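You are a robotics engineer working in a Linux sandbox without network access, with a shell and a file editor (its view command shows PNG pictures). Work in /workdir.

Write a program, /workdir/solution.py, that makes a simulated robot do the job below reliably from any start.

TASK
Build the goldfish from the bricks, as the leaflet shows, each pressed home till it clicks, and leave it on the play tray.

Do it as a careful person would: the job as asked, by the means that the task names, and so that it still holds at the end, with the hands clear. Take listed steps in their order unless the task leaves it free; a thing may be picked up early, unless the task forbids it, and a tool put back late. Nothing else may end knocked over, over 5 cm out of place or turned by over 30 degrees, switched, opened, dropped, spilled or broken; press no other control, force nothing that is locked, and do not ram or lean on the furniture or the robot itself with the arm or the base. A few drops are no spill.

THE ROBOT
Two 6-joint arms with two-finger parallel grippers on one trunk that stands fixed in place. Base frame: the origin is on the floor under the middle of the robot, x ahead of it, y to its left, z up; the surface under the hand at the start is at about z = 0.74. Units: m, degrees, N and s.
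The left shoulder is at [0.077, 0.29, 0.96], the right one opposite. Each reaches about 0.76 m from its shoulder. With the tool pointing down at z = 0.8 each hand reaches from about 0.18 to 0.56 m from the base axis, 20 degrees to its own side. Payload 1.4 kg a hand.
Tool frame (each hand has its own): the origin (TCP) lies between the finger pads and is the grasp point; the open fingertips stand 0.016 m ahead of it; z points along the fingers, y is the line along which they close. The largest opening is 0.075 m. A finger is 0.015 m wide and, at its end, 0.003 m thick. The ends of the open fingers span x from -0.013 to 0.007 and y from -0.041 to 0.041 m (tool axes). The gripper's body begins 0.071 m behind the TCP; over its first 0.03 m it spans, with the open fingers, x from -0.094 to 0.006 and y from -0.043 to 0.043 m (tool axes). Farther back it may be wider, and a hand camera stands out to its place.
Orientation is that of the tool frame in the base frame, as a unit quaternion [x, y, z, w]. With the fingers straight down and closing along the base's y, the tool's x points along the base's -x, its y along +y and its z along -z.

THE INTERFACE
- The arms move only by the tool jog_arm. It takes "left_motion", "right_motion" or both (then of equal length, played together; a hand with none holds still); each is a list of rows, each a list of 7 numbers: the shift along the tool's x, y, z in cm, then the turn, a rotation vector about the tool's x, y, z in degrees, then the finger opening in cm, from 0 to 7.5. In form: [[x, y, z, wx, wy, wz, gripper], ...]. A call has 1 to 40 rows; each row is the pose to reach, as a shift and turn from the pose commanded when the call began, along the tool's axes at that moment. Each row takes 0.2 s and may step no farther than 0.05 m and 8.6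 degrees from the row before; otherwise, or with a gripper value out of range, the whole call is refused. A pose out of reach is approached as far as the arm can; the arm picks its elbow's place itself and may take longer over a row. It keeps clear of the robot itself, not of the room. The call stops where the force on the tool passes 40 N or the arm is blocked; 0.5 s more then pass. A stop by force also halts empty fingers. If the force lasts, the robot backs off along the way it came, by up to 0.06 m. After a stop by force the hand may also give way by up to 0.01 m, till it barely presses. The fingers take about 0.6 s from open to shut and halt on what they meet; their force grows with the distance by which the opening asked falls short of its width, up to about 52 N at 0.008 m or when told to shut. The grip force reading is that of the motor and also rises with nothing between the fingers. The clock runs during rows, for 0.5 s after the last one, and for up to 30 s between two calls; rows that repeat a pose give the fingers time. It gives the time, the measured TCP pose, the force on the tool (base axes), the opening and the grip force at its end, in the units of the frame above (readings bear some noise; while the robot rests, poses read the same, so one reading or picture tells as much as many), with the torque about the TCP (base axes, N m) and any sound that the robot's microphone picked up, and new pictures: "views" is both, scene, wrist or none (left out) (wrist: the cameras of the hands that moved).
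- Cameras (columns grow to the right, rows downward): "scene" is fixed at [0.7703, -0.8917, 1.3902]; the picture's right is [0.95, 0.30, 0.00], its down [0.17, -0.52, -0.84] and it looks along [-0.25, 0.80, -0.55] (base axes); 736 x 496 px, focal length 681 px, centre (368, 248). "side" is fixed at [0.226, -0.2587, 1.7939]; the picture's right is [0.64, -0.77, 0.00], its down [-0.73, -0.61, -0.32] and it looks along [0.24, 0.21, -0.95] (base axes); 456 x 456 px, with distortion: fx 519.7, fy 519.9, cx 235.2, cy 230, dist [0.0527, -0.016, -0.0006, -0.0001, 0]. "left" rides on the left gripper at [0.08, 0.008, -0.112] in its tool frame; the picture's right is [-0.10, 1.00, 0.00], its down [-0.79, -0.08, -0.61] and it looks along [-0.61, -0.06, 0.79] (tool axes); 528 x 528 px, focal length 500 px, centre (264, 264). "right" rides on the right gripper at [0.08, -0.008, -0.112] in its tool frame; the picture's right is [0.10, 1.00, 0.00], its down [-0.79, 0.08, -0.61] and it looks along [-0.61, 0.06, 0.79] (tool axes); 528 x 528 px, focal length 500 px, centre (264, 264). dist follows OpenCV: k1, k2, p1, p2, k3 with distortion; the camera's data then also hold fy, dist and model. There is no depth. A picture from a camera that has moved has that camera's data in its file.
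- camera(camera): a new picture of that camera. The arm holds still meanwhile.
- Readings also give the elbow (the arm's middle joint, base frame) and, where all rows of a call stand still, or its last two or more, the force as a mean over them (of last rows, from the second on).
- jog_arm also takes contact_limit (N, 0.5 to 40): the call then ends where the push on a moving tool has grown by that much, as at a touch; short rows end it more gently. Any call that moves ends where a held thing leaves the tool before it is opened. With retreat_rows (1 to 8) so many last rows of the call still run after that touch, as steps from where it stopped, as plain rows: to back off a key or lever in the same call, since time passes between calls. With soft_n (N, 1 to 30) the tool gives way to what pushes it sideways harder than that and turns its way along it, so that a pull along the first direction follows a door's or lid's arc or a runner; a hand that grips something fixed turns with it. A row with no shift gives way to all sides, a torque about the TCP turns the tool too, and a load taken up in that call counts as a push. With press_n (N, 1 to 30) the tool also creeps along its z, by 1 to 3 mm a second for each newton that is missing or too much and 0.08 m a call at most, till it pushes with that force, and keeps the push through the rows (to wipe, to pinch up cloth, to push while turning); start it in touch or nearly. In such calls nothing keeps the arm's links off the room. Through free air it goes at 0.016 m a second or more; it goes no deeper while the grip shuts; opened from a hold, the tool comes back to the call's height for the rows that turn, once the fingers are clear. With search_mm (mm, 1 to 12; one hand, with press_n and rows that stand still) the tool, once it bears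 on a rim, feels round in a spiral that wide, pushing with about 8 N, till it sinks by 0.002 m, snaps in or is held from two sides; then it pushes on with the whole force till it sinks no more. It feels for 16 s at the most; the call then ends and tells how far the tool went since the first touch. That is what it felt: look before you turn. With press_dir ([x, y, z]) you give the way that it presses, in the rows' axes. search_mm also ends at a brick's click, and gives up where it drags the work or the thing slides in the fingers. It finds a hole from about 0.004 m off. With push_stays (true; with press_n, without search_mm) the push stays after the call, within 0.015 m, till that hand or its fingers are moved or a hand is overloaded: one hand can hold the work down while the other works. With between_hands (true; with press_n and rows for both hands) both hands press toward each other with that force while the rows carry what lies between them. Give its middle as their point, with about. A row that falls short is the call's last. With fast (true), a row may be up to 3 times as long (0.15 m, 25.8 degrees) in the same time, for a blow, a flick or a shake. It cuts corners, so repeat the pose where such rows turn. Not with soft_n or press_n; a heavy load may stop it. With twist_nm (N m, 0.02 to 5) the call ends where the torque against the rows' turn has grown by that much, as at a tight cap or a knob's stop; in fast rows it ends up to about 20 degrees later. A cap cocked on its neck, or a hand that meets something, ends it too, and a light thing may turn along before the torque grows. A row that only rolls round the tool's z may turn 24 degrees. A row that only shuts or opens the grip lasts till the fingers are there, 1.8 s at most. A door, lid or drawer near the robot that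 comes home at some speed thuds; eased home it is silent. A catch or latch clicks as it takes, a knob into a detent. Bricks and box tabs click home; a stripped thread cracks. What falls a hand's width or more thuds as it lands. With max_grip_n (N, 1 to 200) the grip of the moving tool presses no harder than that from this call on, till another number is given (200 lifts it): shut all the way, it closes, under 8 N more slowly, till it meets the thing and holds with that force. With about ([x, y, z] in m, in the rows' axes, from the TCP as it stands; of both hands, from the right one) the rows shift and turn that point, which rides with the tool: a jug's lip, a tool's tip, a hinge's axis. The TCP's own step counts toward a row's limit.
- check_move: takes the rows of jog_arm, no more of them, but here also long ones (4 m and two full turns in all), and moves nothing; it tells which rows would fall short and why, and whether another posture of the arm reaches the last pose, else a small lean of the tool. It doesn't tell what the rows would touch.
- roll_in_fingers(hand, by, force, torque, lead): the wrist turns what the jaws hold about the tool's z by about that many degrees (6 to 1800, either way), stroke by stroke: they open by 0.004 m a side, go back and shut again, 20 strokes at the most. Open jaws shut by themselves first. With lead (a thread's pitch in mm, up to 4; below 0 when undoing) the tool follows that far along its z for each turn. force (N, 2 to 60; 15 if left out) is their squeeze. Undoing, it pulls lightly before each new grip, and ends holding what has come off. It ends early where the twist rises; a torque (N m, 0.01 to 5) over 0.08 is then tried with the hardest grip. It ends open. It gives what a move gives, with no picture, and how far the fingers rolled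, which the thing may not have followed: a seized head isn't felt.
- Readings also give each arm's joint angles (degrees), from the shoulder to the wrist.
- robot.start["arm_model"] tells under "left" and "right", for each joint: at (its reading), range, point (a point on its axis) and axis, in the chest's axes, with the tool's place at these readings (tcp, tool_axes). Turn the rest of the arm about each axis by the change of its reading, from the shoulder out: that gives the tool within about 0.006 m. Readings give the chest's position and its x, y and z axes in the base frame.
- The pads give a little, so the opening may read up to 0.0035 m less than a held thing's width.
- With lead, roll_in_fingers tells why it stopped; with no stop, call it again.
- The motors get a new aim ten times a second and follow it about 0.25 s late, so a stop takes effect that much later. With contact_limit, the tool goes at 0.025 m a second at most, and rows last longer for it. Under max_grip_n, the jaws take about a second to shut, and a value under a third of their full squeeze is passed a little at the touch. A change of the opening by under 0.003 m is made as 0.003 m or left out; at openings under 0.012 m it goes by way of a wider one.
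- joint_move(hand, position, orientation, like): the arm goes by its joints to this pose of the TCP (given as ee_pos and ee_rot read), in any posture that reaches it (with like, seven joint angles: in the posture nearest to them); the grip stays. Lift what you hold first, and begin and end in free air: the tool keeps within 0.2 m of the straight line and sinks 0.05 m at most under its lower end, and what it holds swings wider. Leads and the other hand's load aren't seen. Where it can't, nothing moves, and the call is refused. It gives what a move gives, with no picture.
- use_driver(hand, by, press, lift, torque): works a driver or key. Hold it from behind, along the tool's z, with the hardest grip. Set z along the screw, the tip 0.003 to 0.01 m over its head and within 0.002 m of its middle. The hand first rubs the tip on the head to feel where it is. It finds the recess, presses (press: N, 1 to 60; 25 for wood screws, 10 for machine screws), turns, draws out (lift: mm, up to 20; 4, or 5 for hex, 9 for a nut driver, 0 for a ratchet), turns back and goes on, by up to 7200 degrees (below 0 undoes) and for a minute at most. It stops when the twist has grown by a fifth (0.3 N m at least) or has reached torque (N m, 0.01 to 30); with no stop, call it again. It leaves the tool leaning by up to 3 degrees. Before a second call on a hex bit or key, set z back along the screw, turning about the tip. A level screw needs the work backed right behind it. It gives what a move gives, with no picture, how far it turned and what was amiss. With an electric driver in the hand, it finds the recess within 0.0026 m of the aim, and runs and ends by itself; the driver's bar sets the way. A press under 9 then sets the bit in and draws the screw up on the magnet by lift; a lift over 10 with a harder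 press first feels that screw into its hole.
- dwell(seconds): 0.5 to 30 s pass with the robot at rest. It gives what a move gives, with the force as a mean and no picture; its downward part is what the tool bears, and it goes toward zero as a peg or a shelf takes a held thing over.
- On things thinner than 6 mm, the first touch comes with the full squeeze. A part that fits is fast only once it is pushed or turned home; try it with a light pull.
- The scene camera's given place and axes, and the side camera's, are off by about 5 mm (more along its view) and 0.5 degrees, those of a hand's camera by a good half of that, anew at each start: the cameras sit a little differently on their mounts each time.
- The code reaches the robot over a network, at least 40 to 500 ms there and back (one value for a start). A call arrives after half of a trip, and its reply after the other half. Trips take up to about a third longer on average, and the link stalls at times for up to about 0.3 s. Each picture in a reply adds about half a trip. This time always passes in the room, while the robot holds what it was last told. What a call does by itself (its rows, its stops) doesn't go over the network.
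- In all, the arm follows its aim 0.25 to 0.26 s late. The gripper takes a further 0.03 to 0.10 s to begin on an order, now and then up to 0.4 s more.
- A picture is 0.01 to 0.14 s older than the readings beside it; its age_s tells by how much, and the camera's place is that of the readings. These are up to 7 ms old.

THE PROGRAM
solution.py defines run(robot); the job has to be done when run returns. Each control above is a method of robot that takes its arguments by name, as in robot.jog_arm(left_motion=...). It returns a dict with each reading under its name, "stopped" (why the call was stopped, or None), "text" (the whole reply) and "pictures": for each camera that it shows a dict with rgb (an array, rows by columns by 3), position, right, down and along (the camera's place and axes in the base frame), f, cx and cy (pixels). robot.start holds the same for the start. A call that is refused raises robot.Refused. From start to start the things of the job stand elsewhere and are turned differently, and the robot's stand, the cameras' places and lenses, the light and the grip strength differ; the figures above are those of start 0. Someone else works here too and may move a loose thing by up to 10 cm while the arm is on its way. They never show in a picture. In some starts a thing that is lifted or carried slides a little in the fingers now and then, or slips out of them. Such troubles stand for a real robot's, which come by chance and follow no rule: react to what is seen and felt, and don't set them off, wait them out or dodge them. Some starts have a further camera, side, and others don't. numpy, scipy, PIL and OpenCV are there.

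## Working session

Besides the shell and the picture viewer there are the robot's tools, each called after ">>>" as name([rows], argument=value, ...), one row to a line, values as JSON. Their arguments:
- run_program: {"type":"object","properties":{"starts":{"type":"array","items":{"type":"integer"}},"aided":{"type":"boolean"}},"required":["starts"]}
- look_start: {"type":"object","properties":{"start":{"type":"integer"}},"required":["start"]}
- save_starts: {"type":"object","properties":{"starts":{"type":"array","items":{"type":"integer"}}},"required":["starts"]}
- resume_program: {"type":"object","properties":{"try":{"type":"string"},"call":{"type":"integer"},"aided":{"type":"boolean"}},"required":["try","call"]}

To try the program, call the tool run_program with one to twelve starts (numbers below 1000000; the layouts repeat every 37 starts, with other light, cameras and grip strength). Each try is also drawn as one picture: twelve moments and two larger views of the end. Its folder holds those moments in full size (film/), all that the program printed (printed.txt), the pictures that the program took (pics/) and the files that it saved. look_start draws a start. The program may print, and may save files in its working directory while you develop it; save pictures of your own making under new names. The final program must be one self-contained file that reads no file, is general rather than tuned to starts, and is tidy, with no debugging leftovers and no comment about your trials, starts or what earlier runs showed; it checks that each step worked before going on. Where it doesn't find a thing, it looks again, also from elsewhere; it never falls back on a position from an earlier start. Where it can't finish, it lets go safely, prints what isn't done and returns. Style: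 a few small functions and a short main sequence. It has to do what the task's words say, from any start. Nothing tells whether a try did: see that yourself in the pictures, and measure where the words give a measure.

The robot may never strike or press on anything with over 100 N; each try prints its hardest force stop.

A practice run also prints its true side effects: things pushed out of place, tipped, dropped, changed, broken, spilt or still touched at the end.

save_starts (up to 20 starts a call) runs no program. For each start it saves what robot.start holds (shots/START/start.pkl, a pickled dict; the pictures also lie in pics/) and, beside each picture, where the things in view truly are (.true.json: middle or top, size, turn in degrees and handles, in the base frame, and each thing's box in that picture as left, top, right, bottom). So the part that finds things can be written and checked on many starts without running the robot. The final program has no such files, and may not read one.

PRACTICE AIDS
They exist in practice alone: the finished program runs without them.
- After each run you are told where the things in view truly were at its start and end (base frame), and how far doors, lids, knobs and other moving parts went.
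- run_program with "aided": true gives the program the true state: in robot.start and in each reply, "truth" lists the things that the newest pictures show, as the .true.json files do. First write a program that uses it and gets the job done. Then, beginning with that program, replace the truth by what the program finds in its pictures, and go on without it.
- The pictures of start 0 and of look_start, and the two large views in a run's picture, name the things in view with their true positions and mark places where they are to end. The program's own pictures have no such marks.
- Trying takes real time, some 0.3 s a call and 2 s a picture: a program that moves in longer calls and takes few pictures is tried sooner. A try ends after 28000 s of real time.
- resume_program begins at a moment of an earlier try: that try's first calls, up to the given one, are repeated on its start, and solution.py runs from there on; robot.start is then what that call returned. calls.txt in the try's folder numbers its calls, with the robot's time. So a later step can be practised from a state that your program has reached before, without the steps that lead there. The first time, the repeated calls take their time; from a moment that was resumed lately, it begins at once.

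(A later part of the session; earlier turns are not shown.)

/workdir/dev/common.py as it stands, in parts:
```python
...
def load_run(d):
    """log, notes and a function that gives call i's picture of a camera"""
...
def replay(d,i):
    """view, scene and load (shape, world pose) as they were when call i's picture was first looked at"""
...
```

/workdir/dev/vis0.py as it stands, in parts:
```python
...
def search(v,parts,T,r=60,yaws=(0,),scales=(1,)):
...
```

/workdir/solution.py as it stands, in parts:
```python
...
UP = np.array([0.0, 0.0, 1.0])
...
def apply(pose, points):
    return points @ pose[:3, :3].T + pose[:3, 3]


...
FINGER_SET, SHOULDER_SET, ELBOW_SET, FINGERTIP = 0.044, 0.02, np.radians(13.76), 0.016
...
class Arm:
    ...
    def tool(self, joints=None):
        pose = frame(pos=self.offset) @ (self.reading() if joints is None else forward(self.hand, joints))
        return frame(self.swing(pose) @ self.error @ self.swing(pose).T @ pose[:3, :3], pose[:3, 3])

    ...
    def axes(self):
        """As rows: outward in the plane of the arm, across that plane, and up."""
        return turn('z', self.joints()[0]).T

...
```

```bash
cd /workdir && cat src/g_handle.py src/e_scene.py && sed -n 1,120p src/a_geom.py && cat dev/e95.py && cat dev/trace.py
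```

```text
# ---------------------------------------------------------------- taking and putting down

def see_brick(scene, view, brick, pose, wide):
    """Where a loose brick lies that is expected near a pose, in plain view or partly behind other things."""
    shape, masks, things = brick.shape, colour_masks(view, scene.tray), scene.things(brick)
    around = [(other, frame(pos=(pose - brick.pose)[:3, 3]) @ place) for other, place in things]
    doubt, reach = (LOOSE, 90) if brick.astray() else (LYING, 55)
    for others in ([], around):
        if wide:
            seen, merit = fit_brick(view, shape, pose, doubt, others, reach=reach, yaws=range(-8, 9, 4), depths=DEPTHS)
        else:
            seen, merit = fit(view, alone(shape), pose, doubt, others, reach=20)
        least = 0.36 if likeness(view, masks, alone(shape), seen, others) > 0 else 1 if others else SURE
        if merit > least and clear_of(things, apply(seen, shape.middle[None])):
            return seen
    if not wide and hidden_share(around, shape, pose, view.pose[None, :3, 3]) > 0.4:
        return pose
    raise Trouble(f"the {shape.name} isn't where it was")


def see_load(arm, view, others=()):
    """Measures how the held brick sits in the fingers; it may have slid or turned there."""
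    load, parts = arm.load, alone(arm.load.shape)
    pose, merit = fit(view, parts, arm.tool() @ load.pose, HELD, others, reach=12)
    if merit < 0.85 * load.score:
        guesses = [arm.tool() @ frame(turn('y', angle)) @ load.pose for angle in range(-24, 25, 8)]
        hits = [(pose, merit)] + [fit(view, parts, guess, LOOSE, others, 35, depths=DEPTHS) for guess in guesses]
        pose, merit = fit_brick(view, load.shape, max(hits, key=merit_of)[0], HELD, others)
    if merit < 0.3 or arm.width() < 0.004:
        raise Trouble(f"the {load.shape.name} isn't seen in the fingers")
    load.pose, load.score = inv(arm.tool()) @ pose, merit
    return pose


def follow_load(arm, view, others):
    """Like `see_load`; but the distance from the camera, which is hard to see, changes only as far as a slide shows."""
    load, pose = arm.load, arm.tool() @ arm.load.pose
    sight = frame(view.pose[:3, :3], apply(pose, load.shape.height * UP))
    seen, merit = fit(view, [(load.shape, inv(sight) @ pose)], sight, ACROSS_SIGHT, others, reach=8)
    if merit < 0.88 * load.score or norm((seen - sight)[:3, 3]) > 0.0005:
        seen, ray = see_load(arm, view, others) @ inv(pose) @ sight, unit((sight - view.pose)[:3, 3])
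        moved = (seen - sight)[:3, 3]
        limit = 2 * norm(np.cross(moved, ray))
        seen[:3, 3] += ray * (np.clip(moved @ ray, -limit, limit) - moved @ ray)
    load.pose, load.score = inv(arm.tool()) @ seen @ inv(sight) @ pose, max(load.score * 0.97, (merit + load.score) / 2)
    return arm.tool() @ load.pose


def see_model(scene, view, others=(), guesses=()):
    """Where the base plate is: near one of the guesses, near its last pose, or anywhere else in the picture."""
    pose, merit, masks = None, 0.0, colour_masks(view, scene.tray)
    for guess in [*guesses, scene.base]:
        pose, merit = max((pose, merit), fit_model(view, masks, scene.built, guess, others), key=merit_of)
        if merit > 0.9 * scene.merit:
            break
    else:
        found, better = find_model(view, scene.tray, scene.built, [*guesses, scene.base][0], others)
        pose, merit = (found, better) if better > 1.1 * merit else (pose, merit)
    if merit < SURE and (merit < 0.34 or likeness(view, masks, scene.built, pose, others, fuss=5) <= 0):
        raise Trouble("the base plate isn't where it was")
    scene.merit = merit
    return pose


def straddle(scene, arm, grip, pose, see, good=lambda tool: True):
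    """Brings the open fingers round a thing, again if they don't stand well; returns its pose."""
    travel(scene, arm, raised(pose @ grip.approach, 0.04), grip.wide)
    pose, bias = see(arm.view(), pose, True), np.zeros(3)
    for attempt in range(6):
        goal = frame(pos=bias) @ squared(pose) @ grip.approach
        arm.move(*[raised(arm.tool(), 0.025)] * (attempt > 0), raised(goal, 0.022), goal, look=True)
        pose = see(arm.view(), pose, False)
        miss = (pose @ grip.approach - arm.tool())[:3, 3]
        slack = 0.0015 + 0.0004 * attempt
        if norm(miss[:2]) < 2 * slack and -slack < miss[2] < 0.004 and (good(inv(pose) @ arm.tool()) or attempt > 3):
            return pose
        bias = np.clip(bias + 0.6 * miss, -0.004, 0.004)
    raise Trouble("the fingers didn't get round the brick")


def feel_for_stud(arm):
    """Centres an eye between the fingers, raises them till they can close over its body, and rests them on that."""
    start = arm.tool()
    for rise in (0.008, 0.014):
        if arm.grip(0.013) < 0.0138:
            break
        arm.grip(0.022)
        arm.move(raised(start, rise))
    out, _, up = arm.axes() @ (start - arm.tool())[:3, 3]
    arm.opening = 0.013
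    arm.bear(apply(arm.tool(), FINGERTIP * UP), (out, up - 0.002), (0, -1.5))


def take(job, brick, route, good=lambda tool: True):
    """Picks a loose brick up. `good` tells whether a tool pose, in the brick's axes, will do."""
    scene, (arm, grip, source) = job.scene, route
    grip.wear(grips(brick.shape))
    try:
        brick.pose = straddle(scene, job.use(arm), grip, source,
                              lambda view, pose, wide: see_brick(scene, view, brick, pose, wide), good)
    finally:
        scene.loose.remove(brick)
    if grip.by_stud:
        feel_for_stud(arm)
    if not -0.004 < arm.grip(0) - grip.width < 0.002:
        raise Trouble(f"the {brick.shape.name} wasn't gripped squarely")
    load = arm.load = Brick(brick.shape, inv(grip.pose) if grip.by_stud else inv(arm.tool()) @ brick.pose, 0.55)
    arm.glide([arm.joints_for(raised(arm.tool(), 0.03))], look=True)
    see_load(arm, arm.view())
    if grip.by_stud:
        ray = (load.pose - arm.mount)[:3, 3]
        load.pose[:3, 3] -= ray * ((grip.pose @ load.pose)[2, 3] + 0.0004) / (grip.pose[2, :3] @ ray)
    return arm


def let_go(scene, arm):
    """Opens the fingers as far as there is room and lifts the hand clear."""
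    width, tool = arm.width(), arm.tool()
    near = [(shape, pose) for shape, pose in scene.things() if shape is not BASE]
    room = [gap for gap in (0.014, 0.009)
            if clear_of(near, apply(tool, hand_points(width + 0.005, width + gap, 0.0)))]
    arm.load = None
    arm.grip(width + max(room + [0.005]))
    arm.move(raised(arm.tool(), 0.035), look=True)


def put_down(scene, arm, pose):
    """Sets the held brick down on the tray at this pose."""
    travel(scene, arm, raised(pose @ inv(arm.load.pose), 0.03))
    with suppress(Trouble):
        see_load(arm, arm.view())
    arm.move(raised(pose @ inv(arm.load.pose), -0.004))
    brick = Brick(*arm.carried()[0])
    let_go(scene, arm)
    leant = lean_of(brick.pose) > 5
    brick.pose = on_table(see_brick(scene, arm.view(), brick, on_table(brick.pose) if leant else brick.pose, leant))
    scene.loose.append(brick)
    return brick


def reach_model(job, arm, grip):
    """Brings the fingers to a place on the base plate or on what is built."""
    scene = job.scene
    scene.base = straddle(scene, job.use(arm), grip, scene.base,
                          lambda view, pose, _: see_model(scene, view, guesses=[pose]))


def shift_plate(job, needed=np.empty((0, 3))):
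    """Slides the base plate over the tray, off the needed points or to where the arms can work on it much better."""
    scene, work = job.scene, workload(job.scene, job.left_to_do())
    turns = 2 if len(scene.built) == 1 else 1
    scene.base = min(spins(BASE, scene.base)[:turns], key=work)
    now = np.inf if len(needed) else work(scene.base)
    places = sorted(((min(map(work, spins(BASE, pose)[:turns])) + 60 * norm((pose - scene.base)[:2, 3]), pose)
                     for pose in scene.plate_places(needed)), key=lambda place: place[0])
    for cost, target in places[:30]:
        route = cost < now - 4 - len(job.done()) / 2 and plate_route(scene, target)
        if route:
            break
    else:
        return
    arm, grip = route
    grip.wear(plate_grips(len(job.done())))
    reach_model(job, arm, grip)
    arm.grip(0)
    held = inv(arm.tool()) @ scene.base
    way = [flat(*(scene.base + share * (target - scene.base))[:3, 3],
                yaw_of(scene.base) + share * wrap(yaw_of(target) - yaw_of(scene.base))) for share in (0, 0.5, 1)]
    arm.move(*[raised(pose, 0.004) @ inv(held) for pose in way], raised(target, -0.003) @ inv(held))
    scene.base = arm.tool() @ held
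    arm.grip(grip.wide)
    arm.move(raised(arm.tool(), 0.045), look=True)
    scene.base = min(spins(BASE, see_model(scene, arm.view()))[:turns], key=work)


def make_room(job, brick):
    """Moves away what keeps the hand from a brick; returns a route for picking that up, or None."""
    scene, route = job.scene, rescue_route(Scene(job.arms, job.scene.tray, np.eye(4)), brick)
    if not route:
        return None
    needed = apply(brick.pose @ route[1].pose, hand_points(route[1].width, route[1].wide, 0.002))
    for other in list(scene.loose):
        route = other is not brick and not clear_of([(other.shape, other.pose)], needed) and rescue_route(scene, other)
        if route:
            arm = take(job, other, route)
            put_down(scene, arm, parking_place(scene, arm))
    if not clear_of(scene.built, apply(inv(scene.base), needed)):
        shift_plate(job, needed)
    return rescue_route(scene, brick)


# ---------------------------------------------------------------- what is where

EASEL_LEAN = np.tan(np.radians(27))


class Scene:
    """The arms, the tray, the base plate with what is built on it, and the loose bricks."""

    def __init__(self, arms, tray, base):
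        self.arms, self.tray, self.base = arms, tray, base
        self.built, self.loose, self.merit = alone(BASE), [], 0.6

    def merge(self, seen, wanted):
        """Keeps, of the known and the newly seen bricks, the surest ones that the wanted shapes allow."""
        bricks, self.loose = sorted(self.loose + seen, key=lambda brick: -brick.score), []
        for brick in bricks:
            middle = apply(brick.pose, brick.shape.middle)
            twins = [norm((known.pose - brick.pose)[:3, 3]) for known in self.loose if known.shape is brick.shape]
            if len(twins) < wanted.count(brick.shape) and min(twins, default=1) > 0.025 \
                    and self.within_reach(middle) and clear_of(self.things(), middle[None], 0.002):
                self.loose.append(brick)

    def within_reach(self, point):
        along, beyond, height = apply(inv(self.tray), point)
        half_length, half_width = TRAY_HALF
        return abs(along) < half_length + 0.12 and -half_width - 0.15 < beyond < half_width + 0.01 and height > -0.008

    def things(self, without=None, model=True):
        return [(brick.shape, brick.pose) for brick in self.loose if brick is not without] \
            + [(shape, self.base @ place) for shape, place in self.built if model]

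    def clear(self, points, without=None, model=True, grow=0.0):
        """Whether the points keep off the table, the bricks and the leaflet that leans behind the tray."""
        _, beyond, height = apply(inv(self.tray), points).T
        return height.min() > -0.006 and (beyond - height * EASEL_LEAN).max() < TRAY_HALF[1] + 0.012 \
            and clear_of(self.things(without, model), points, grow)

    def room_for(self, grip, pose, without=None, model=True):
        return self.clear(apply(pose @ grip.pose, hand_points(grip.width, grip.wide, 0.002)), without, model)

    def unhidden(self, points, cameras):
        """By camera position and point, whether the line of sight misses what is built."""
        seen = np.ones((len(cameras), len(points)), bool)
        for shape, place in self.built[1:]:
            spots, eyes = (apply(inv(self.base @ place), positions) for positions in (points, cameras))
            for number in np.flatnonzero(norm(spots, axis=1) < 0.14):
                seen[:, number] &= ~shape.hides(eyes, spots[number], 0.004)
        return seen

    def on_tray(self, points, margin):
        return (np.abs(apply(inv(self.tray), points)[:, :2]) < TRAY_HALF - margin).all()

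    def free_places(self, brick, yaws):
        """Poses on the tray where the brick could lie, turned any way, and a cost for those that are cramped."""
        radius, things = norm(brick.shape.extent[:2]), self.things(brick)
        ends = TRAY_HALF - radius - 0.022
        spots = apply(self.tray, np.mgrid[-1:1:25j, -1:1:9j, 0:1].reshape(3, -1).T * (*ends, 0))
        disc = np.vstack([circle(0, 0, 0.003, share * radius + 0.008, 16)[:, :3] for share in (0, 0.5, 1)])
        spots = [spot for spot in spots if clear_of(things, spot + disc, 0.003)]
        poses = np.reshape([flat(*spot[:2], TRAY_TOP, yaw) for spot in spots for yaw in yaws], (-1, 4, 4))
        return poses, np.repeat([not clear_of(things, spot + disc, 0.013) for spot in spots], len(yaws))

    def plate_places(self, needed):
        """Poses to which the base plate can slide straight over the tray, with the model off the needed points."""
        rim = BASE.edges[BASE.edges[:, 2] == 0][::4, :3] + 0.003 * UP
        loose = self.things(model=False)
        for along, across, yaw in product(np.arange(-9, 10) * 0.02, np.arange(-12, 13) * 0.012, range(-30, 31, 10)):
            shift = self.tray[:3, :2] @ (along, across)
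            way = [flat(*self.base[:3, 3] + share * shift, yaw_of(self.base) + share * yaw)
                   for share in (1, 0.75, 0.5, 0.25)[:3 + (norm(shift) > 0.12)]]
            if self.on_tray(apply(way[0], BASE.corners), 0.018) \
                    and clear_of(self.built, apply(inv(way[0]), needed), 0.012) \
                    and clear_of(loose, np.vstack([apply(pose, rim) for pose in way]), 0.016):
                yield way[0]
"""Builds the brick goldfish on the blue base plate with two soft arms and their hand cameras."""
from contextlib import suppress
from functools import cache
from itertools import permutations, product

import cv2
import numpy as np
from numpy.linalg import inv, norm
from scipy.spatial.transform import Rotation

# ---------------------------------------------------------------- frames

UP = np.array([0.0, 0.0, 1.0])


def frame(rot=np.eye(3), pos=(0, 0, 0)):
    pose = np.eye(4)
    pose[:3, :3], pose[:3, 3] = rot, pos
    return pose


def turn(axes, degrees):
    return Rotation.from_euler(axes, degrees, degrees=True).as_matrix()


def flat(x, y, z, yaw=0.0):
    return frame(turn('z', yaw), (x, y, z))


def twist(step):
    return frame(Rotation.from_rotvec(step[3:]).as_matrix(), step[:3])


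def untwist(pose):
    return np.r_[pose[:3, 3], Rotation.from_matrix(pose[:3, :3]).as_rotvec()]


def apply(pose, points):
    return points @ pose[:3, :3].T + pose[:3, 3]


def raised(pose, height):
    return flat(0, 0, height) @ pose


def yaw_of(pose):
    return np.degrees(np.arctan2(pose[1, 0], pose[0, 0]))


def lean_of(pose):
    return np.degrees(np.arccos(np.clip(pose[2, 2], -1, 1)))


def unit(vector):
    return vector / norm(vector)


def wrap(angle, period=360.0):
    return (angle + period / 2) % period - period / 2


def segment(a, b, step=0.002):
    """Points on a straight edge, each with the edge's direction."""
    a, b = np.array(a, float), np.array(b, float)
    count = max(int(norm(b - a) / step), 1)
    along = (np.arange(count)[:, None] + 0.5) / count
    return np.hstack([a + along * (b - a), np.tile((b - a) / norm(b - a), (count, 1))])


def circle(x, y, z, radius, count):
    a = (np.arange(count) + 0.5) * 2 * np.pi / count
    return np.stack([x + radius * np.cos(a), y + radius * np.sin(a), z + 0 * a,
                     -np.sin(a), np.cos(a), 0 * a], 1)


# ---------------------------------------------------------------- bricks

PITCH, PLATE, SEAM, FACETED = 0.016, 0.0064, 0.00025, 0.983
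STUD_HEIGHT, STUD_RADIUS, STUD_BORE = 0.004, 0.00468, 0.00288
WALL, TUBE_RADII = 0.0028, (0.0048, 0.0065)
TRAY_TOP, TRAY_HALF = 0.744, np.array([0.317, 0.137])


class Shape:
    """A kind of brick. Origin: the middle of its underside; a slope runs down toward +x."""

    def __init__(self, colour, length, width, plates, form='box'):
        self.colour, self.form = colour, form
        self.name = f"{colour} {width}x{length} " + {'box': '', 'round': 'round ', 'slope': 'sloped '}[form] \
            + ('plate' if plates == 1 else 'brick')
        a, b, h = length * PITCH / 2 - SEAM, width * PITCH / 2 - SEAM, plates * PLATE
        a, b = (FACETED * a, FACETED * b) if form == 'round' else (a, b)
        self.height, self.extent = h, np.array([a, b, (h + STUD_HEIGHT) / 2])
        self.middle = self.extent * UP
        self.period = 360 if form == 'slope' else 180 if length > width else 90 if length > 1 else 30
        self.studs = np.array([((i - (length - 1) / 2) * PITCH, (j - (width - 1) / 2) * PITCH)
                               for i in range(1 if form == 'slope' else length) for j in range(width)])
        self.cylinders = np.array([(x, y, STUD_RADIUS, h, h + STUD_HEIGHT) for x, y in self.studs]
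                                  + [(0, 0, a, 0, h)] * (form == 'round'))
        edges, planes = [], []
        if form == 'round':
            edges += [circle(0, 0, z, a, 24 * length) for z in (0, h)]
            self.corners = np.vstack(edges)[::3, :3]
        else:
            front = [(a, PLATE), (PITCH - SEAM - a, h)] if form == 'slope' else [(a, h)]
            profile = [(-a, 0), (a, 0), *front, (-a, h)]
            planes += [(0, 1, 0, b), (0, -1, 0, b)]
            for (x0, z0), (x1, z1) in zip(profile, profile[1:] + profile[:1]):
                edges += [segment((x0, y, z0), (x1, y, z1)) for y in (-b, b)]
                edges.append(segment((x0, -b, z0), (x0, b, z0)))
                normal = np.array([z1 - z0, 0, x0 - x1]) / np.hypot(z1 - z0, x0 - x1)
                planes.append((*normal, normal @ (x0, 0, z0)))
            self.corners = np.array([(x, y, z) for x, z in profile for y in (-b, b)])
        for x, y in self.studs:
            edges += [circle(x, y, h + STUD_HEIGHT, STUD_RADIUS, 16), circle(x, y, h, STUD_RADIUS, 16),
                      circle(x, y, h + STUD_HEIGHT, STUD_BORE, 16)]
        self.edges, self.planes = np.vstack(edges), np.array(planes)
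        tubes = [circle((i - length / 2) * PITCH, (j - width / 2) * PITCH, 0, radius, 16)
                 for i, j, radius in product(range(1, length), range(1, width), TUBE_RADII) if form != 'round']
        self.hollow = np.vstack([self.edges[self.edges[:, 2] == 0] * (1 - WALL / a, 1 - WALL / b, 1, 1, 1, 1), *tubes])
"""tamps: per press the force, the sounds and where the fingertip is on the model"""
from common import *
from solution import *
import re
for d in sorted(sum((glob.glob(f'/workdir/runs/{p}*') for p in sys.argv[1:]),[])):
    L=[l for l in open(d+'/trace.txt') if re.search('straddled|tamped',l)]
    if not any('tamped' in l for l in L): continue
    R=load_run(d.split('/')[-1]); log,notes,pic=R
    for a_,b_ in zip(L,L[1:]):
        if 'tamped' not in b_: continue
        i0,i1=int(a_.split()[0]),int(b_.split()[0]); v,sc,a=replay(R,i0); h=a.hand
        base=fit_model(v,colour_masks(v,sc.tray),sc.built,sc.base)[0]; rel=inv(a.tool())@base; o=[]
        for i in range(i0+1,i1):
            r=log[i][2]; snd=''.join(w[0].upper() for l in r['text'].splitlines() if l.startswith('heard') for w in l[6:].split())
            if not r.get('pictures') or h not in r['pictures']: o+=[snd]*bool(snd); continue
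            a.reply={**r,'pictures':{h:pic(i,h)}}; v=a.view()
            p,m=max((fit(v,sc.built,g,LOOSE,reach=25) for g in (a.tool()@rel,base)),key=merit_of); rel=inv(a.tool())@p
            t=apply(inv(rel),FINGERTIP*UP)*1000; o.append(f"{r[h+'_ft_force'][2]:.0f}N({t[0]:.0f},{t[1]:.0f}){snd}"+'?'*(m<.42))
        print(d[-3:],i0,re.sub(r' +',' ',b_[b_.index('['):]).strip().replace('unclicked ','u'),f'y{yaw_of(inv(rel)):.0f}',' '.join(o),flush=True)
import sys as _sys, copy as _copy
_G = globals(); _R = {}
def say(*a): print(len(_R['r'].log) - 1, *a, flush=True, file=_R['f'])
def _wrap(owner, name, after=None, before=None):
    f = owner[name] if isinstance(owner, dict) else getattr(owner, name)
    def g(*a, **k):
        if before: before(*a, **k)
        try: r = f(*a, **k)
        except Trouble as e:
            if not getattr(e, 'told', 0): e.told = 1; say('TROUBLE in', name, e)
            raise
        if after: after(r, *a, **k)
        return r
    if isinstance(owner, dict): owner[name] = g
    else: setattr(owner, name, g)
def xy(p): return None if p is None else np.r_[p[:3, 3] * 1000, yaw_of(p), lean_of(p)].round(1)
def _state(job):
    sc = job.scene; sh = [s for s, _ in LEAFLET]
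    if sc is None: return None
    return dict(tray=sc.tray, base=sc.base, built=[(sh.index(s), p) for s, p in sc.built[1:]], loose=[(sh.index(b.shape), b.pose, b.score) for b in sc.loose], hand=job.arm and job.arm.hand, merit=sc.merit,
                arms={a.hand: dict(error=a.error, offset=a.offset.copy(), mount=a.mount, command=a.command, opening=a.opening, clicks=a.clicks, lags=a.lags.copy(), load=a.load and (sh.index(a.load.shape), a.load.pose, a.load.score)) for a in job.arms})
def _note(tag): _R['r'].note(tag, _state(_R['job']))
_wrap(Job, '__init__', lambda r, job, robot: _R.update(job=job))
_wrap(Arm, 'view', lambda r, a: _note('view'))
_wrap(Arm, 'play', lambda r, a, *x, **k: [say('   ', l) for l in extra(a.reply)[0] if not l.startswith('stops so')])
_wrap(Arm, 'level', lambda r, a, *x: say('level', a.hand, mm(frame(a.error))[3:], a.offset * 1e3, xy(r)))
_wrap(_G, 'fit', lambda r, *a, **k: _R.update(merit=round(r[1], 2), off=round(1000 * norm(np.cross(apply(r[0] - a[2], a[1][0][0].middle), unit((r[0] - a[0].pose)[:3, 3]))), 2)))
_wrap(_G, 'calibrate', lambda r, *a: say('mount', mm(r[0]), round(r[1], 2)))
_wrap(_G, 'find_tray', lambda r, *a: say('tray', xy(r[0]), round(r[1], 2)))
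_wrap(_G, 'find_model', lambda r, *a: say('find_model', xy(r[0]), round(r[1], 2)))
_wrap(_G, 'note_bricks', lambda r, job, *a, **k: say('noted', job.arm.hand, len(job.scene.loose), 'of', len(job.left_to_do()), [(b.shape.name, round(float(b.score), 2)) for b in job.scene.loose if b.score < .68]))
_wrap(_G, 'see_brick', lambda r, sc, v, b, pose, wide: say('  see', b.shape.name, mm(inv(pose) @ r), _R['merit']))
_wrap(_G, 'see_model'); _wrap(_G, 'see_load', lambda r, a, *x: say('    load', mm(inv(_R['lp']) @ a.load.pose), round(a.load.score, 2)), lambda a, *x: _R.update(lp=a.load.pose)); _wrap(_G, 'recover', None, lambda j, **k: (_note('recover'), say('RECOVER'))); _wrap(_G, 'fetch'); _wrap(_G, 'travel')
_wrap(_G, 'straddle', lambda r, sc, a, grip, *x: say('  straddled', mm(inv(grip.pose) @ inv(r) @ a.tool())))
_wrap(_G, 'take', lambda a, job, b, route, *x: say('  held', mm(route[1].pose @ a.load.pose), round(a.load.score, 2), a.width()),
      lambda job, b, route, *x: say(' take', b.shape.name, route[0].hand, 'yaw', round(yaw_of(route[1].pose @ flat(0, 0, 0, 90)) - 90), 'tilt', route[1].tilt, 'tip', route[1].tip * 1000, 'at', xy(route[2])))
_wrap(_G, 'put_down', None, lambda sc, a, pose, *x: say(' put_down', xy(pose)))
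_wrap(_G, 'shift_plate', lambda r, job, *a: say('plate', xy(job.scene.base)))
_wrap(_G, 'add_brick', lambda r, job, st: say('DONE', len(job.scene.built) - 1, 'unclicked', job.unclicked(), 'merit', round(job.scene.merit, 2), 'clock', job.arm.reply['clock'], 'real', round(time.time() - _R['r'].t0)),
      lambda job, st: (_note('step'), say('STEP', len(job.scene.built), st.shape.name)))
def _look(r, s, *a, **k):
    say('   ', _sys._getframe(2).f_code.co_name.replace('press', 'press_h')[:7].ljust(7), np.array([s.out * 1e3, s.across * 1e3, s.up * 1e3, s.gap * 1e3, s.turned, lean_of(inv(s.seat) @ s.brick)]), 'd', round(s.depth * 1e3, 2), 'm', round(s.arm.load.score, 2), round(s.scene.merit, 2), 'F', (s.arm.reply.get(s.arm.hand + '_mean force') or s.arm.value('ft_force'))[2])
_wrap(Seating, 'look', _look)
_wrap(Seating, 'come_near', lambda r, s: say('  attempt aim', round(s.aim * 1e3, 1), round(s.drift * 1e3, 2), 'away', s.arm.axes() @ s.away, 'side', s.side, 'q', s.arm.joints().round()))
_wrap(_G, 'tamp', lambda r, job, spot, w: r and say(' tamped', (spot[:2] / PITCH + (5, 3)).round(1), round(spot[2] * 1000), 'clasp' if w else 'tip', 'unclicked', job.unclicked()))
_wrap(_G, 'feel_for_stud', lambda r, a: say('  felt', a.width()))
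_wrap(_G, 'rescue_route', lambda r, *a: say('  rescue')); _wrap(_G, 'make_room', None, lambda *a: say('MAKE ROOM')); _wrap(_G, 'prepare'); _wrap(_G, 'check_latest', lambda r, job: say('  checked', _R['merit'], _R['off'], job.unclicked())); _wrap(Seating, 'find_seat'); _wrap(_G, 'free_hand')
_wrap(_G, 'note_stray', lambda r, job, v, s: say('strays', [(b.shape.name, round(float(b.score), 2), xy(b.pose)) for b in job.scene.loose if b.astray() or b.score < .7]))
_run = run
def run(robot):
    robot = _R['r'] = Tap(robot); _R['f'] = open('trace.txt', 'w')
    try: _run(robot)
    except Exception: traceback.print_exc(file=_sys.stdout)
    finally: robot.save(); print('BUILT', _R['job'].scene and len(_R['job'].scene.built) - 1)
```

```bash
cd /workdir/dev && timeout 550 python e95.py 037 | cut -c1-200; grep -n "LEAFLET = " -A 14 ../src/a_geom.py
```

```text
671 360 [6.5 3. ] 82 tip u0 y-180 6N(24,-0)C
679 460 [6.5 3. ] 101 tip u0 y60 6N(25,2) 6N(25,2) 12N(25,2)C
690 297 [0.5 3. ] 82 tip u0 y-60 5N(-71,0)C
695 364 [7.5 2.5] 82 tip u1 y-30 6N(39,-8) 8N(39,-8) 14N(39,-7) 22N(39,-7)C 27N(39,-7)
695 374 [6.5 3. ] 82 tip u0 y-30 7N(24,1) 9N(24,1) 13N(24,2)C
697 154 [6. 3.] 56 tip u0 y90 4N(16,0) 6N(16,0)C
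697 292 [0.5 3. ] 82 tip u1 y-180 6N(-70,2) 8N(-70,2) 12N(-70,2)
697 299 [2. 3.] 73 tip u0 y150 3N(-47,1) 5N(-47,1) 12N(-47,1) 20N(-47,1)C
697 414 [7.5 3.5] 82 tip u1 y89 4N(123,-8)? 7N(122,-8)? 16N(121,-8)? 23N(121,-8)? 28N(121,-8)?
697 424 [7.5 2.5] 82 tip u1 y90 5N(40,-7) 9N(40,-7) 12N(40,-7) 21N(40,-7) 29N(40,-7)
697 435 [6.5 3. ] 82 tip u1 y90 5N(23,1) 8N(23,1) 15N(23,1) 22N(23,1) 28N(23,1) 35N(23,1)
697 446 [0.5 3. ] 82 tip u1 y90 2N(-73,1) 8N(-73,1) 13N(-73,1)
697 534 [6.5 3. ] 101 tip u0 y90 5N(24,1)C
701 368 [7.5 2.5] 82 tip u1 y-30 4N(40,-7) 5N(40,-8) 14N(40,-8) 19N(40,-8) 27N(40,-8)
701 377 [6.5 3. ] 82 tip u0 y-30 5N(27,-1)C
701 408 [7.5 3.5] 82 tip u3 y-30 5N(40,8) 9N(40,8) 16N(40,8) 23N(40,9) 27N(39,8)CPPP
701 419 [7.5 2.5] 82 tip u3 y-30 5N(40,-9) 6N(40,-9) 13N(40,-9) 21N(40,-9) 27N(40,-9)
701 430 [6.5 3. ] 82 tip u3 y-30 6N(25,1) 8N(25,1) 14N(25,1) 20N(25,1) 27N(25,1) 33N(25,1)
701 442 [0.5 3. ] 82 tip u3 y59 2N(-74,1) 9N(-74,1) 14N(-74,1)
701 507 [6.5 3. ] 101 tip u1 y-30 4N(23,0)C 7N(23,0) 14N(23,0)C 22N(23,0) 28N(23,0) 34N(23,0)
701 518 [6.8 3. ] 83 clasp u1 y0 7N(29,0) 14N(29,0) 20N(29,0) 29N(29,0) 30N(29,0)
701 530 [5.5 3. ] 101 tip u1 y151 4N(10,-1) 6N(10,-1) 14N(10,-1) 21N(10,-1) 28N(10,-1) 32N(10,-1)
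701 540 [4.8 3. ] 83 clasp u1 y-0 8N(-4,-1)? 12N(-4,0) 22N(-4,0) 26N(-4,0) 32N(-4,0)
701 552 [0.5 3. ] 82 tip u1 y60 4N(-72,2) 6N(-72,2) 14N(-72,2)
701 560 [2. 3.] 73 tip u1 y60 3N(-50,0) 7N(-50,0) 15N(-50,0) 22N(-50,0) 27N(-50,0) 31N(-50,0)
701 570 [3.2 3. ] 64 clasp u1 y0 7N(-26,-0)? 16N(-27,-0)? 20N(-28,0) 27N(-28,0) 32N(-29,0)
701 582 [6.5 3. ] 101 tip u1 y-29 5N(27,2) 7N(27,2) 16N(27,2) 23N(27,2) 29N(27,2) 32N(27,2)
701 593 [6.8 3. ] 83 clasp u1 y0 8N(29,0) 15N(29,0) 21N(29,0) 27N(29,0) 32N(29,0)
701 605 [5.5 3. ] 101 tip u1 y150 7N(9,0) 5N(9,0) 14N(9,0) 20N(9,0) 27N(9,0) 32N(9,0)
701 616 [4.8 3. ] 83 clasp u1 y0 8N(-3,-1)? 14N(-3,0) 20N(-3,0) 26N(-3,0) 32N(-3,0)
701 627 [0.5 3. ] 82 tip u1 y59 6N(-73,1) 7N(-73,1) 13N(-73,1)
701 634 [2. 3.] 73 tip u1 y60 2N(-50,-0) 8N(-50,-0) 12N(-50,-0) 19N(-50,-0) 26N(-50,-0) 31N(-50,-0)
701 647 [3.2 3. ] 64 clasp u1 y0 7N(-27,-0)? 13N(-27,0) 21N(-28,0) 27N(-28,0) 31N(-28,0)
702 327 [0.5 3. ] 82 tip u0 y180 3N(-72,0)C
702 395 [7.5 2.5] 82 tip u2 y60 5N(42,-7)P?
702 404 [6.5 3. ] 82 tip u1 y60 7N(24,3) 8N(24,3)C 14N(24,3) 23N(24,3) 28N(24,3) 34N(24,3)
702 417 [0.5 3. ] 82 tip u1 y180 3N(-73,1) 6N(-73,1) 14N(-73,1)
702 424 [2. 3.] 73 tip u5 y-180 2N(-46,1) 7N(-46,-0) 14N(-46,-2) 21N(-46,-7) 27N(-46,-13) 1N(-62,-4)PPPP?
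702 558 [6.5 3. ] 101 tip u2 y91 6N(26,0)C 6N(26,0) 13N(26,0) 23N(26,0) 29N(26,0) 34N(26,0)
702 570 [6.8 3. ] 83 clasp u2 y180 5N(35,-1)? 17N(32,-1)? 22N(29,-1) 29N(28,-1) 35N(28,-0)
702 583 [5.5 3. ] 101 tip u2 y120 6N(9,2) 8N(9,2) 13N(9,2) 22N(9,2) 26N(9,2) 34N(9,2)
702 596 [4.8 3. ] 83 clasp u1 y180 7N(-5,-0)C 16N(-5,-0) 23N(-5,-0)P 28N(-5,-0)C 33N(-5,-0)
702 608 [0.5 3. ] 82 tip u1 y-180 5N(-71,1) 8N(-71,1) 14N(-71,1)
702 616 [2. 3.] 73 tip u1 y-179 2N(-48,-4) 10N(-47,-4) 14N(-47,-5) 22N(-47,-10) 28N(-48,-15) 33N(-47,-20)
702 628 [3.2 3. ] 64 clasp u1 y180 6N(-30,-0) 14N(-30,-0) 23N(-30,-0) 28N(-30,-0) 36N(-30,-0)
702 640 [6.5 3. ] 101 tip u1 y150 4N(25,1) 7N(24,1) 14N(24,1) 23N(24,1) 30N(24,1) 34N(24,1)
702 653 [6.8 3. ] 83 clasp u1 y-179 4N(25,0) 13N(25,0) 22N(25,0) 30N(25,0) 34N(25,0)
702 666 [5.5 3. ] 101 tip u1 y120 6N(7,3) 9N(7,3) 13N(7,3) 22N(7,3) 28N(7,3) 34N(7,3)
702 678 [4.8 3. ] 83 clasp u1 y-180 5N(-4,-0) 12N(-4,-0) 23N(-4,-0) 28N(-4,-0) 33N(-4,-0)
702 690 [0.5 3. ] 82 tip u1 y-180 7N(-71,0) 8N(-71,0) 13N(-71,0)
702 700 [2. 3.] 73 tip u1 y-179 1N(-47,-0) 8N(-47,-0) 14N(-47,-1) 22N(-47,-4) 27N(-47,-13) 33N(-47,-19)
702 711 [3.2 3. ] 64 clasp u1 y-180 8N(-30,-0) 16N(-30,-0) 22N(-30,-0) 29N(-30,-0) 36N(-30,-0)
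723 374 [7.5 2.5] 82 tip u1 y-180 2N(39,-10) 6N(39,-10) 14N(39,-10) 23N(39,-10) 30N(39,-10)
723 384 [7.5 3.5] 82 tip u0 y180 4N(38,7)C
739 371 [6.5 3. ] 82 tip u0 y150 3N(24,-2)C
739 398 [7.5 3.5] 82 tip u0 y60 4N(42,8)C
187:LEAFLET = [
188-    (Shape('green', 2, 2, 3, 'round'), seat(2, 0)),
189-    (Shape('light blue', 3, 2, 3), seat(5.5, 0)),
190-    (Shape('green', 2, 2, 1, 'round'), seat(2, 3)),
191-    (Shape('white', 4, 2, 1), seat(5, 3)),
192-    (Shape('orange', 4, 2, 3), seat(3, 4)),
193-    (Shape('orange', 3, 2, 3), seat(6.5, 4)),
194-    (Shape('yellow', 4, 2, 1), seat(5, 7, 90)),
195-    (Shape('orange', 4, 2, 1), seat(2, 7)),
196-    (Shape('orange', 3, 2, 1), seat(7.5, 7)),
197-    (ORANGE_SLOPE, seat(3, 8, 180)),
198-    (Shape('orange', 2, 2, 3), seat(5, 8)),
199-    (Shape('red', 2, 2, 3, 'slope'), seat(1, 8)),
200-    (Shape('white', 2, 1, 3), seat(6.5, 8, 90)),
201-    (EYE, seat(7.5, 8, row=2.5)),
```

```bash
cd /workdir/dev && cat > e96.py <<'EOF'
"""tamps: per press the force and the read shift of the fingertip"""
from common import *
from solution import *
import re
for d in sorted(sum((glob.glob(f'/workdir/runs/{p}*') for p in sys.argv[1:]),[])):
    L=[l for l in open(d+'/trace.txt') if re.search('straddled|tamped',l)]
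    if not any('tamped' in l for l in L): continue
    R=load_run(d.split('/')[-1]); log,notes,pic=R
    for a_,b_ in zip(L,L[1:]):
        if 'tamped' not in b_ or 'clasp' in b_: continue
        i0,i1=int(a_.split()[0]),int(b_.split()[0]); v,sc,a=replay(R,i0); h=a.hand; o=[]; t0=None
        for i in range(i0+1,i1):
            r=log[i][2]
            if not r.get('pictures') or h not in r['pictures']: continue
            a.reply=r
            t=apply(a.tool(),FINGERTIP*UP)*1000; t0=t if t0 is None else t0; s=a.axes()@(t-t0)
            o.append(f"{r[h+'_ft_force'][2]:.0f}N({s[0]:.0f},{s[1]:.0f},{s[2]:.0f})")
        print(d[-3:],i0,re.sub(r' +',' ',b_[b_.index('['):b_.index('tip')]),' '.join(o),flush=True)
EOF
timeout 550 python e96.py 037_start70 037_start697 037_start723| cut -c1-200
```

```text
697 154 [6. 3.] 56  4N(0,0,0) 6N(-1,0,-1)
697 292 [0.5 3. ] 82  6N(0,0,0) 8N(-0,-0,-1) 12N(-1,-1,-3)
697 299 [2. 3.] 73  3N(0,0,0) 5N(-0,0,-2) 12N(-1,0,-3) 20N(-2,-0,-7)
697 414 [7.5 3.5] 82  4N(0,0,0) 7N(-1,-1,-1) 16N(-2,-2,-2) 23N(-3,-3,-4) 28N(-6,-3,-11)
697 424 [7.5 2.5] 82  5N(0,0,0) 9N(-0,0,-1) 12N(-1,-1,-2) 21N(-2,0,-4) 29N(-6,-1,-11)
697 435 [6.5 3. ] 82  5N(0,0,0) 8N(-1,0,-1) 15N(-1,-1,-2) 22N(-3,-1,-5) 28N(-7,-1,-11) 35N(-7,-2,-12)
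697 446 [0.5 3. ] 82  2N(0,0,0) 8N(-0,0,-1) 13N(-1,-1,-2)
697 534 [6.5 3. ] 101  5N(0,0,0)
701 368 [7.5 2.5] 82  4N(0,0,0) 5N(-1,-1,-1) 14N(-1,-1,-3) 19N(-2,-1,-6) 27N(-4,-1,-10)
701 377 [6.5 3. ] 82  5N(0,0,0)
701 408 [7.5 3.5] 82  5N(0,0,0) 9N(-1,-0,-1) 16N(-1,-1,-2) 23N(-3,-2,-5) 27N(-6,-2,-12)
701 419 [7.5 2.5] 82  5N(0,0,0) 6N(-1,-0,-1) 13N(-2,-0,-3) 21N(-3,-0,-5) 27N(-6,-1,-11)
701 430 [6.5 3. ] 82  6N(0,0,0) 8N(-0,0,-0) 14N(-1,-0,-3) 20N(-2,-1,-5) 27N(-6,-1,-12) 33N(-5,-1,-14)
701 442 [0.5 3. ] 82  2N(0,0,0) 9N(-0,-0,-1) 14N(-2,-2,-4)
701 507 [6.5 3. ] 101  4N(0,0,0) 7N(-1,-1,-1) 14N(-1,-1,-3) 22N(-2,-0,-7) 28N(-3,0,-9) 34N(-4,0,-15)
701 530 [5.5 3. ] 101  4N(0,0,0) 6N(-1,0,-1) 14N(-1,0,-3) 21N(-3,2,-6) 28N(-4,1,-12) 32N(-5,1,-16)
701 552 [0.5 3. ] 82  4N(0,0,0) 6N(-0,-1,-1) 14N(-2,-1,-4)
701 560 [2. 3.] 73  3N(0,0,0) 7N(-1,-0,-2) 15N(-1,0,-4) 22N(-5,1,-8) 27N(-7,-1,-14) 31N(-8,-0,-18)
701 582 [6.5 3. ] 101  5N(0,0,0) 7N(-0,-0,-0) 16N(-0,-1,-2) 23N(-2,-0,-5) 29N(-3,-2,-9) 32N(-5,-2,-14)
701 605 [5.5 3. ] 101  7N(0,0,0) 5N(-1,1,-1) 14N(-2,0,-3) 20N(-3,1,-6) 27N(-4,0,-10) 32N(-6,0,-15)
701 627 [0.5 3. ] 82  6N(0,0,0) 7N(-1,0,-2) 13N(-3,-2,-5)
701 634 [2. 3.] 73  2N(0,0,0) 8N(-1,0,-2) 12N(-2,-0,-5) 19N(-3,-0,-8) 26N(-6,-1,-15) 31N(-7,-1,-18)
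702 327 [0.5 3. ] 82  3N(0,0,0)
702 395 [7.5 2.5] 82  5N(0,0,0)
702 404 [6.5 3. ] 82  7N(0,0,0) 8N(-1,0,-0) 14N(-1,0,-1) 23N(-4,-0,-4) 28N(-7,0,-10) 34N(-8,1,-11)
702 417 [0.5 3. ] 82  3N(0,0,0) 6N(-0,0,-0) 14N(-0,0,-1)
702 424 [2. 3.] 73  2N(0,0,0) 7N(1,-0,-0) 14N(2,-2,-1) 21N(4,-3,-4) 27N(6,-6,-10) 1N(-3,-14,-58)
702 558 [6.5 3. ] 101  6N(0,0,0) 6N(-0,-0,-0) 13N(-1,1,-1) 23N(-3,0,-3) 29N(-6,1,-9) 34N(-8,0,-10)
702 583 [5.5 3. ] 101  6N(0,0,0) 8N(-0,-1,-0) 13N(-1,-1,-2) 22N(-1,-1,-3) 26N(-5,-1,-10) 34N(-5,-1,-10)
702 608 [0.5 3. ] 82  5N(0,0,0) 8N(-0,0,-0) 14N(-1,0,-1)
702 616 [2. 3.] 73  2N(0,0,0) 10N(-0,1,-1) 14N(-0,1,-2) 22N(2,-1,-2) 28N(2,-4,-8) 33N(5,-7,-10)
702 640 [6.5 3. ] 101  4N(0,0,0) 7N(-1,-0,-1) 14N(-2,-1,-2) 23N(-5,-1,-4) 30N(-9,-2,-10) 34N(-10,-2,-11)
702 666 [5.5 3. ] 101  6N(0,0,0) 9N(-0,-1,-1) 13N(-1,-1,-2) 22N(-2,-1,-3) 28N(-5,-2,-10) 34N(-6,-2,-11)
702 690 [0.5 3. ] 82  7N(0,0,0) 8N(-0,-0,-0) 13N(-0,-0,-1)
702 700 [2. 3.] 73  1N(0,0,0) 8N(-0,0,-1) 14N(-0,-0,-1) 22N(1,-2,-2) 27N(4,-7,-8) 33N(7,-10,-10)
723 374 [7.5 2.5] 82  2N(0,0,0) 6N(-1,-0,-1) 14N(-1,1,-1) 23N(-2,1,-2) 30N(-6,3,-7)
723 384 [7.5 3.5] 82  4N(0,0,0)
```

```bash
cd /workdir && ls runs | awk -F_ '{print $1}' | uniq -c | tail -16 | tr '\n' ' '; echo; for d in runs/02[6-9]_* runs/03[0-7]_*; do [ -f $d/printed.txt ] && grep -l "heard to click" $d/printed.txt; done; grep -nE "pop|tamped|DONE" runs/031_start615/trace.txt | cut -c1-110 | head -60
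```

```text
      1 023       1 024       1 025       1 026       1 027      12 028       1 029       8 030      12 031       1 032       1 033       1 034       1 035       8 036      12 037       1 038 
runs/028_start558/printed.txt
runs/028_start566/printed.txt
runs/028_start572/printed.txt
runs/031_start615/printed.txt
runs/037_start701/printed.txt
runs/037_start702/printed.txt
36:28 DONE 1 unclicked 0 merit 0.65 clock 100.1 real 166
72:61 DONE 2 unclicked 0 merit 0.61 clock 208.9 real 317
92:76 DONE 3 unclicked 0 merit 0.63 clock 248.6 real 385
114:95 DONE 4 unclicked 0 merit 0.63 clock 303.7 real 474
132:108 DONE 5 unclicked 0 merit 0.61 clock 335.2 real 528
155:128 DONE 6 unclicked 0 merit 0.63 clock 392.2 real 612
176:146 DONE 7 unclicked 0 merit 0.62 clock 439.2 real 710
199:166 DONE 8 unclicked 0 merit 0.61 clock 496.7 real 794
220:182 DONE 9 unclicked 0 merit 0.63 clock 535.4 real 858
249:206 DONE 10 unclicked 0 merit 0.59 clock 593.6 real 1012
271:225 DONE 11 unclicked 0 merit 0.58 clock 645.4 real 1094
296:247     heard: click, pop
299:249 DONE 12 unclicked 0 merit 0.59 clock 714.0 real 1247
330:272 DONE 13 unclicked 0 merit 0.62 clock 784.3 real 1352
348:285 DONE 14 unclicked 0 merit 0.58 clock 823.5 real 1411
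379:319     heard: pop
383:329  tamped [7.5 2.5] 82 tip unclicked 0
385:329 DONE 15 unclicked 0 merit 0.59 clock 935.8 real 1579
406:347 DONE 16 unclicked 0 merit 0.59 clock 988.3 real 1680
425:363     heard: pop
428:365     heard: pop
437:382  tamped [6.5 3. ] 101 tip unclicked 1
440:394  tamped [6.8 3. ] 83 clasp unclicked 1
442:405  tamped [5.5 3. ] 101 tip unclicked 1
444:416  tamped [4.8 3. ] 83 clasp unclicked 1
446:423  tamped [0.5 3. ] 82 tip unclicked 1
448:434  tamped [2. 3.] 73 tip unclicked 1
450:446  tamped [3.2 3. ] 64 clasp unclicked 1
452:457  tamped [6.5 3. ] 101 tip unclicked 1
454:469  tamped [6.8 3. ] 83 clasp unclicked 1
456:479  tamped [5.5 3. ] 101 tip unclicked 1
458:491  tamped [4.8 3. ] 83 clasp unclicked 1
460:498  tamped [0.5 3. ] 82 tip unclicked 1
462:509  tamped [2. 3.] 73 tip unclicked 1
464:521  tamped [3.2 3. ] 64 clasp unclicked 1
465:521 DONE 17 unclicked 1 merit 0.57 clock 1409.4 real 2555
```

```bash
cd /workdir && for r in 028_start558 028_start566 028_start572 031_start615; do echo == $r; grep -E "heard|tamped|DONE|STEP" runs/$r/trace.txt | awk '/STEP 12/{p=1} p' | sed -E 's/ +/ /g; s/merit.*//; s/unclicked /u/; s/heard: //' | tr '\n' '|' | cut -c1-1500; echo; done
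```

```text
== 028_start558
266 STEP 12 red 2x2 sloped brick|280 click|283 DONE 12 u0 |283 STEP 13 white 1x2 brick|294 click|298 DONE 13 u0 |298 STEP 14 black 1x1 round brick|311 click|314 DONE 14 u0 |314 STEP 15 black 1x1 round brick|346 click|349 DONE 15 u0 |349 STEP 16 red 2x3 sloped brick|357 STEP 16 red 2x3 sloped brick|377 click|380 DONE 16 u0 |380 STEP 17 orange 2x2 sloped brick|401 pop|404 click|407 tamped [6.5 3. ] 101 tip u1|419 tamped [6.8 3. ] 83 clasp u1|429 tamped [5.5 3. ] 101 tip u1|441 tamped [4.8 3. ] 83 clasp u1|448 tamped [0.5 3. ] 82 tip u1|459 tamped [2. 3.] 73 tip u1|471 tamped [3.2 3. ] 64 clasp u1|482 tamped [6.5 3. ] 101 tip u1|494 tamped [6.8 3. ] 83 clasp u1|505 tamped [5.5 3. ] 101 tip u1|517 tamped [4.8 3. ] 83 clasp u1|524 tamped [0.5 3. ] 82 tip u1|535 tamped [2. 3.] 73 tip u1|547 tamped [3.2 3. ] 64 clasp u1|547 DONE 17 u1 |

== 028_start566
238 STEP 12 red 2x2 sloped brick|261 click|264 DONE 12 u0 |264 STEP 13 white 1x2 brick|290 click|293 DONE 13 u0 |293 STEP 14 black 1x1 round brick|318 click|321 DONE 14 u0 |321 STEP 15 black 1x1 round brick|352 click|355 DONE 15 u0 |355 STEP 16 red 2x3 sloped brick|379 pop|382 click|385 tamped [5.5 3. ] 101 tip u1|398 tamped [4.8 3. ] 83 clasp u1|408 tamped [7.5 2.5] 82 tip u1|418 tamped [7.5 3.5] 82 tip u1|418 DONE 16 u1 |418 STEP 17 orange 2x2 sloped brick|439 click|452 tamped [6.5 3. ] 101 tip u1|463 tamped [6.8 3. ] 83 clasp u1|473 tamped [5.5 3. ] 101 tip u1|485 tamped [4.8 3. ] 83 clasp u1|493 tamped [0.5 3. ] 82 tip u1|503 tamped [2. 3.] 73 tip u1|515 tamped [3.2 3. ] 64 clasp u1|526 tamped [6.5 3. ] 101 tip u1|538 tamped [6.8 3. ] 83 clasp u1|548 tamped [5.5 3. ] 101 tip u1|559 tamped [4.8 3. ] 83 clasp u1|567 tamped [0.5 3. ] 82 tip u1|578 tamped [2. 3.] 73 tip u1|590 tamped [3.2 3. ] 64 clasp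 u1|590 DONE 17 u1 |

== 028_start572
272 STEP 12 red 2x2 sloped brick|295 STEP 12 red 2x2 sloped brick|307 STEP 12 red 2x2 sloped brick|335 tamped [0.5 3. ] 82 tip u1|345 tamped [2. 3.] 73 tip u1|355 tamped [5. 3.] 82 tip u1|368 tamped [3.5 3. ] 82 tip u1|368 DONE 12 u1 |368 STEP 13 white 1x2 brick|394 click|396 tamped [6.5 3. ] 82 tip u1|396 DONE 13 u1 |396 STEP 14 black 1x1 round brick|438 click|441 DONE 14 u1 |441 STEP 15 black 1x1 round brick|444 pop|460 pop|465 click|471 click|473 pop|475 tamped [7.5 2.5] 82 tip u3|478 click|484 tamped [7.5 3.5] 82 tip u2|489 click|491 tamped [6.5 3. ] 82 tip u1|491 DONE 15 u1 |491 STEP 16 red 2x3 sloped brick|518 click|521 DONE 16 u1 |521 STEP 17 orange 2x2 sloped brick|540 click|547 tamped [6.5 3. ] 101 tip u1|560 tamped [6.8 3. ] 83 clasp u1|571 tamped [5.5 3. ] 101 tip u1|583 tamped [4.8 3. ] 83 clasp u1|595 tamped [0.5 3. ] 82 tip u1|606 tamped [2. 3.] 73 tip u1|620 tamped [3.2 3. ] 64 clasp u1|631 tamped [6.5 3. ] 101 tip u1|645 tamped [6.8 3. ] 83 clasp u1|655 tamped [5.5 3. ] 101 tip u1|668 tamped [4.8 3. ] 83 clasp u1|678 tamped [0.5 3. ] 82 tip u1|689 tamped [2. 3.] 73 tip u1|704 tamped [3.2 3. ] 64 clasp u1|704 DONE 17 u1 |

== 031_start615
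225 STEP 12 red 2x2 sloped brick|247 click, pop|248 click|249 DONE 12 u0 |249 STEP 13 white 1x2 brick|255 STEP 13 white 1x2 brick|269 click|272 DONE 13 u0 |272 STEP 14 black 1x1 round brick|282 click|285 DONE 14 u0 |285 STEP 15 black 1x1 round brick|317 click|319 pop|327 click|329 tamped [7.5 2.5] 82 tip u0|329 DONE 15 u0 |329 STEP 16 red 2x3 sloped brick|344 click|347 DONE 16 u0 |347 STEP 17 orange 2x2 sloped brick|363 pop|365 pop|367 click|379 click|382 tamped [6.5 3. ] 101 tip u1|394 tamped [6.8 3. ] 83 clasp u1|405 tamped [5.5 3. ] 101 tip u1|416 tamped [4.8 3. ] 83 clasp u1|423 tamped [0.5 3. ] 82 tip u1|434 tamped [2. 3.] 73 tip u1|446 tamped [3.2 3. ] 64 clasp u1|457 tamped [6.5 3. ] 101 tip u1|469 tamped [6.8 3. ] 83 clasp u1|479 tamped [5.5 3. ] 101 tip u1|491 tamped [4.8 3. ] 83 clasp u1|498 tamped [0.5 3. ] 82 tip u1|509 tamped [2. 3.] 73 tip u1|521 tamped [3.2 3. ] 64 clasp u1|521 DONE 17 u1 |
```

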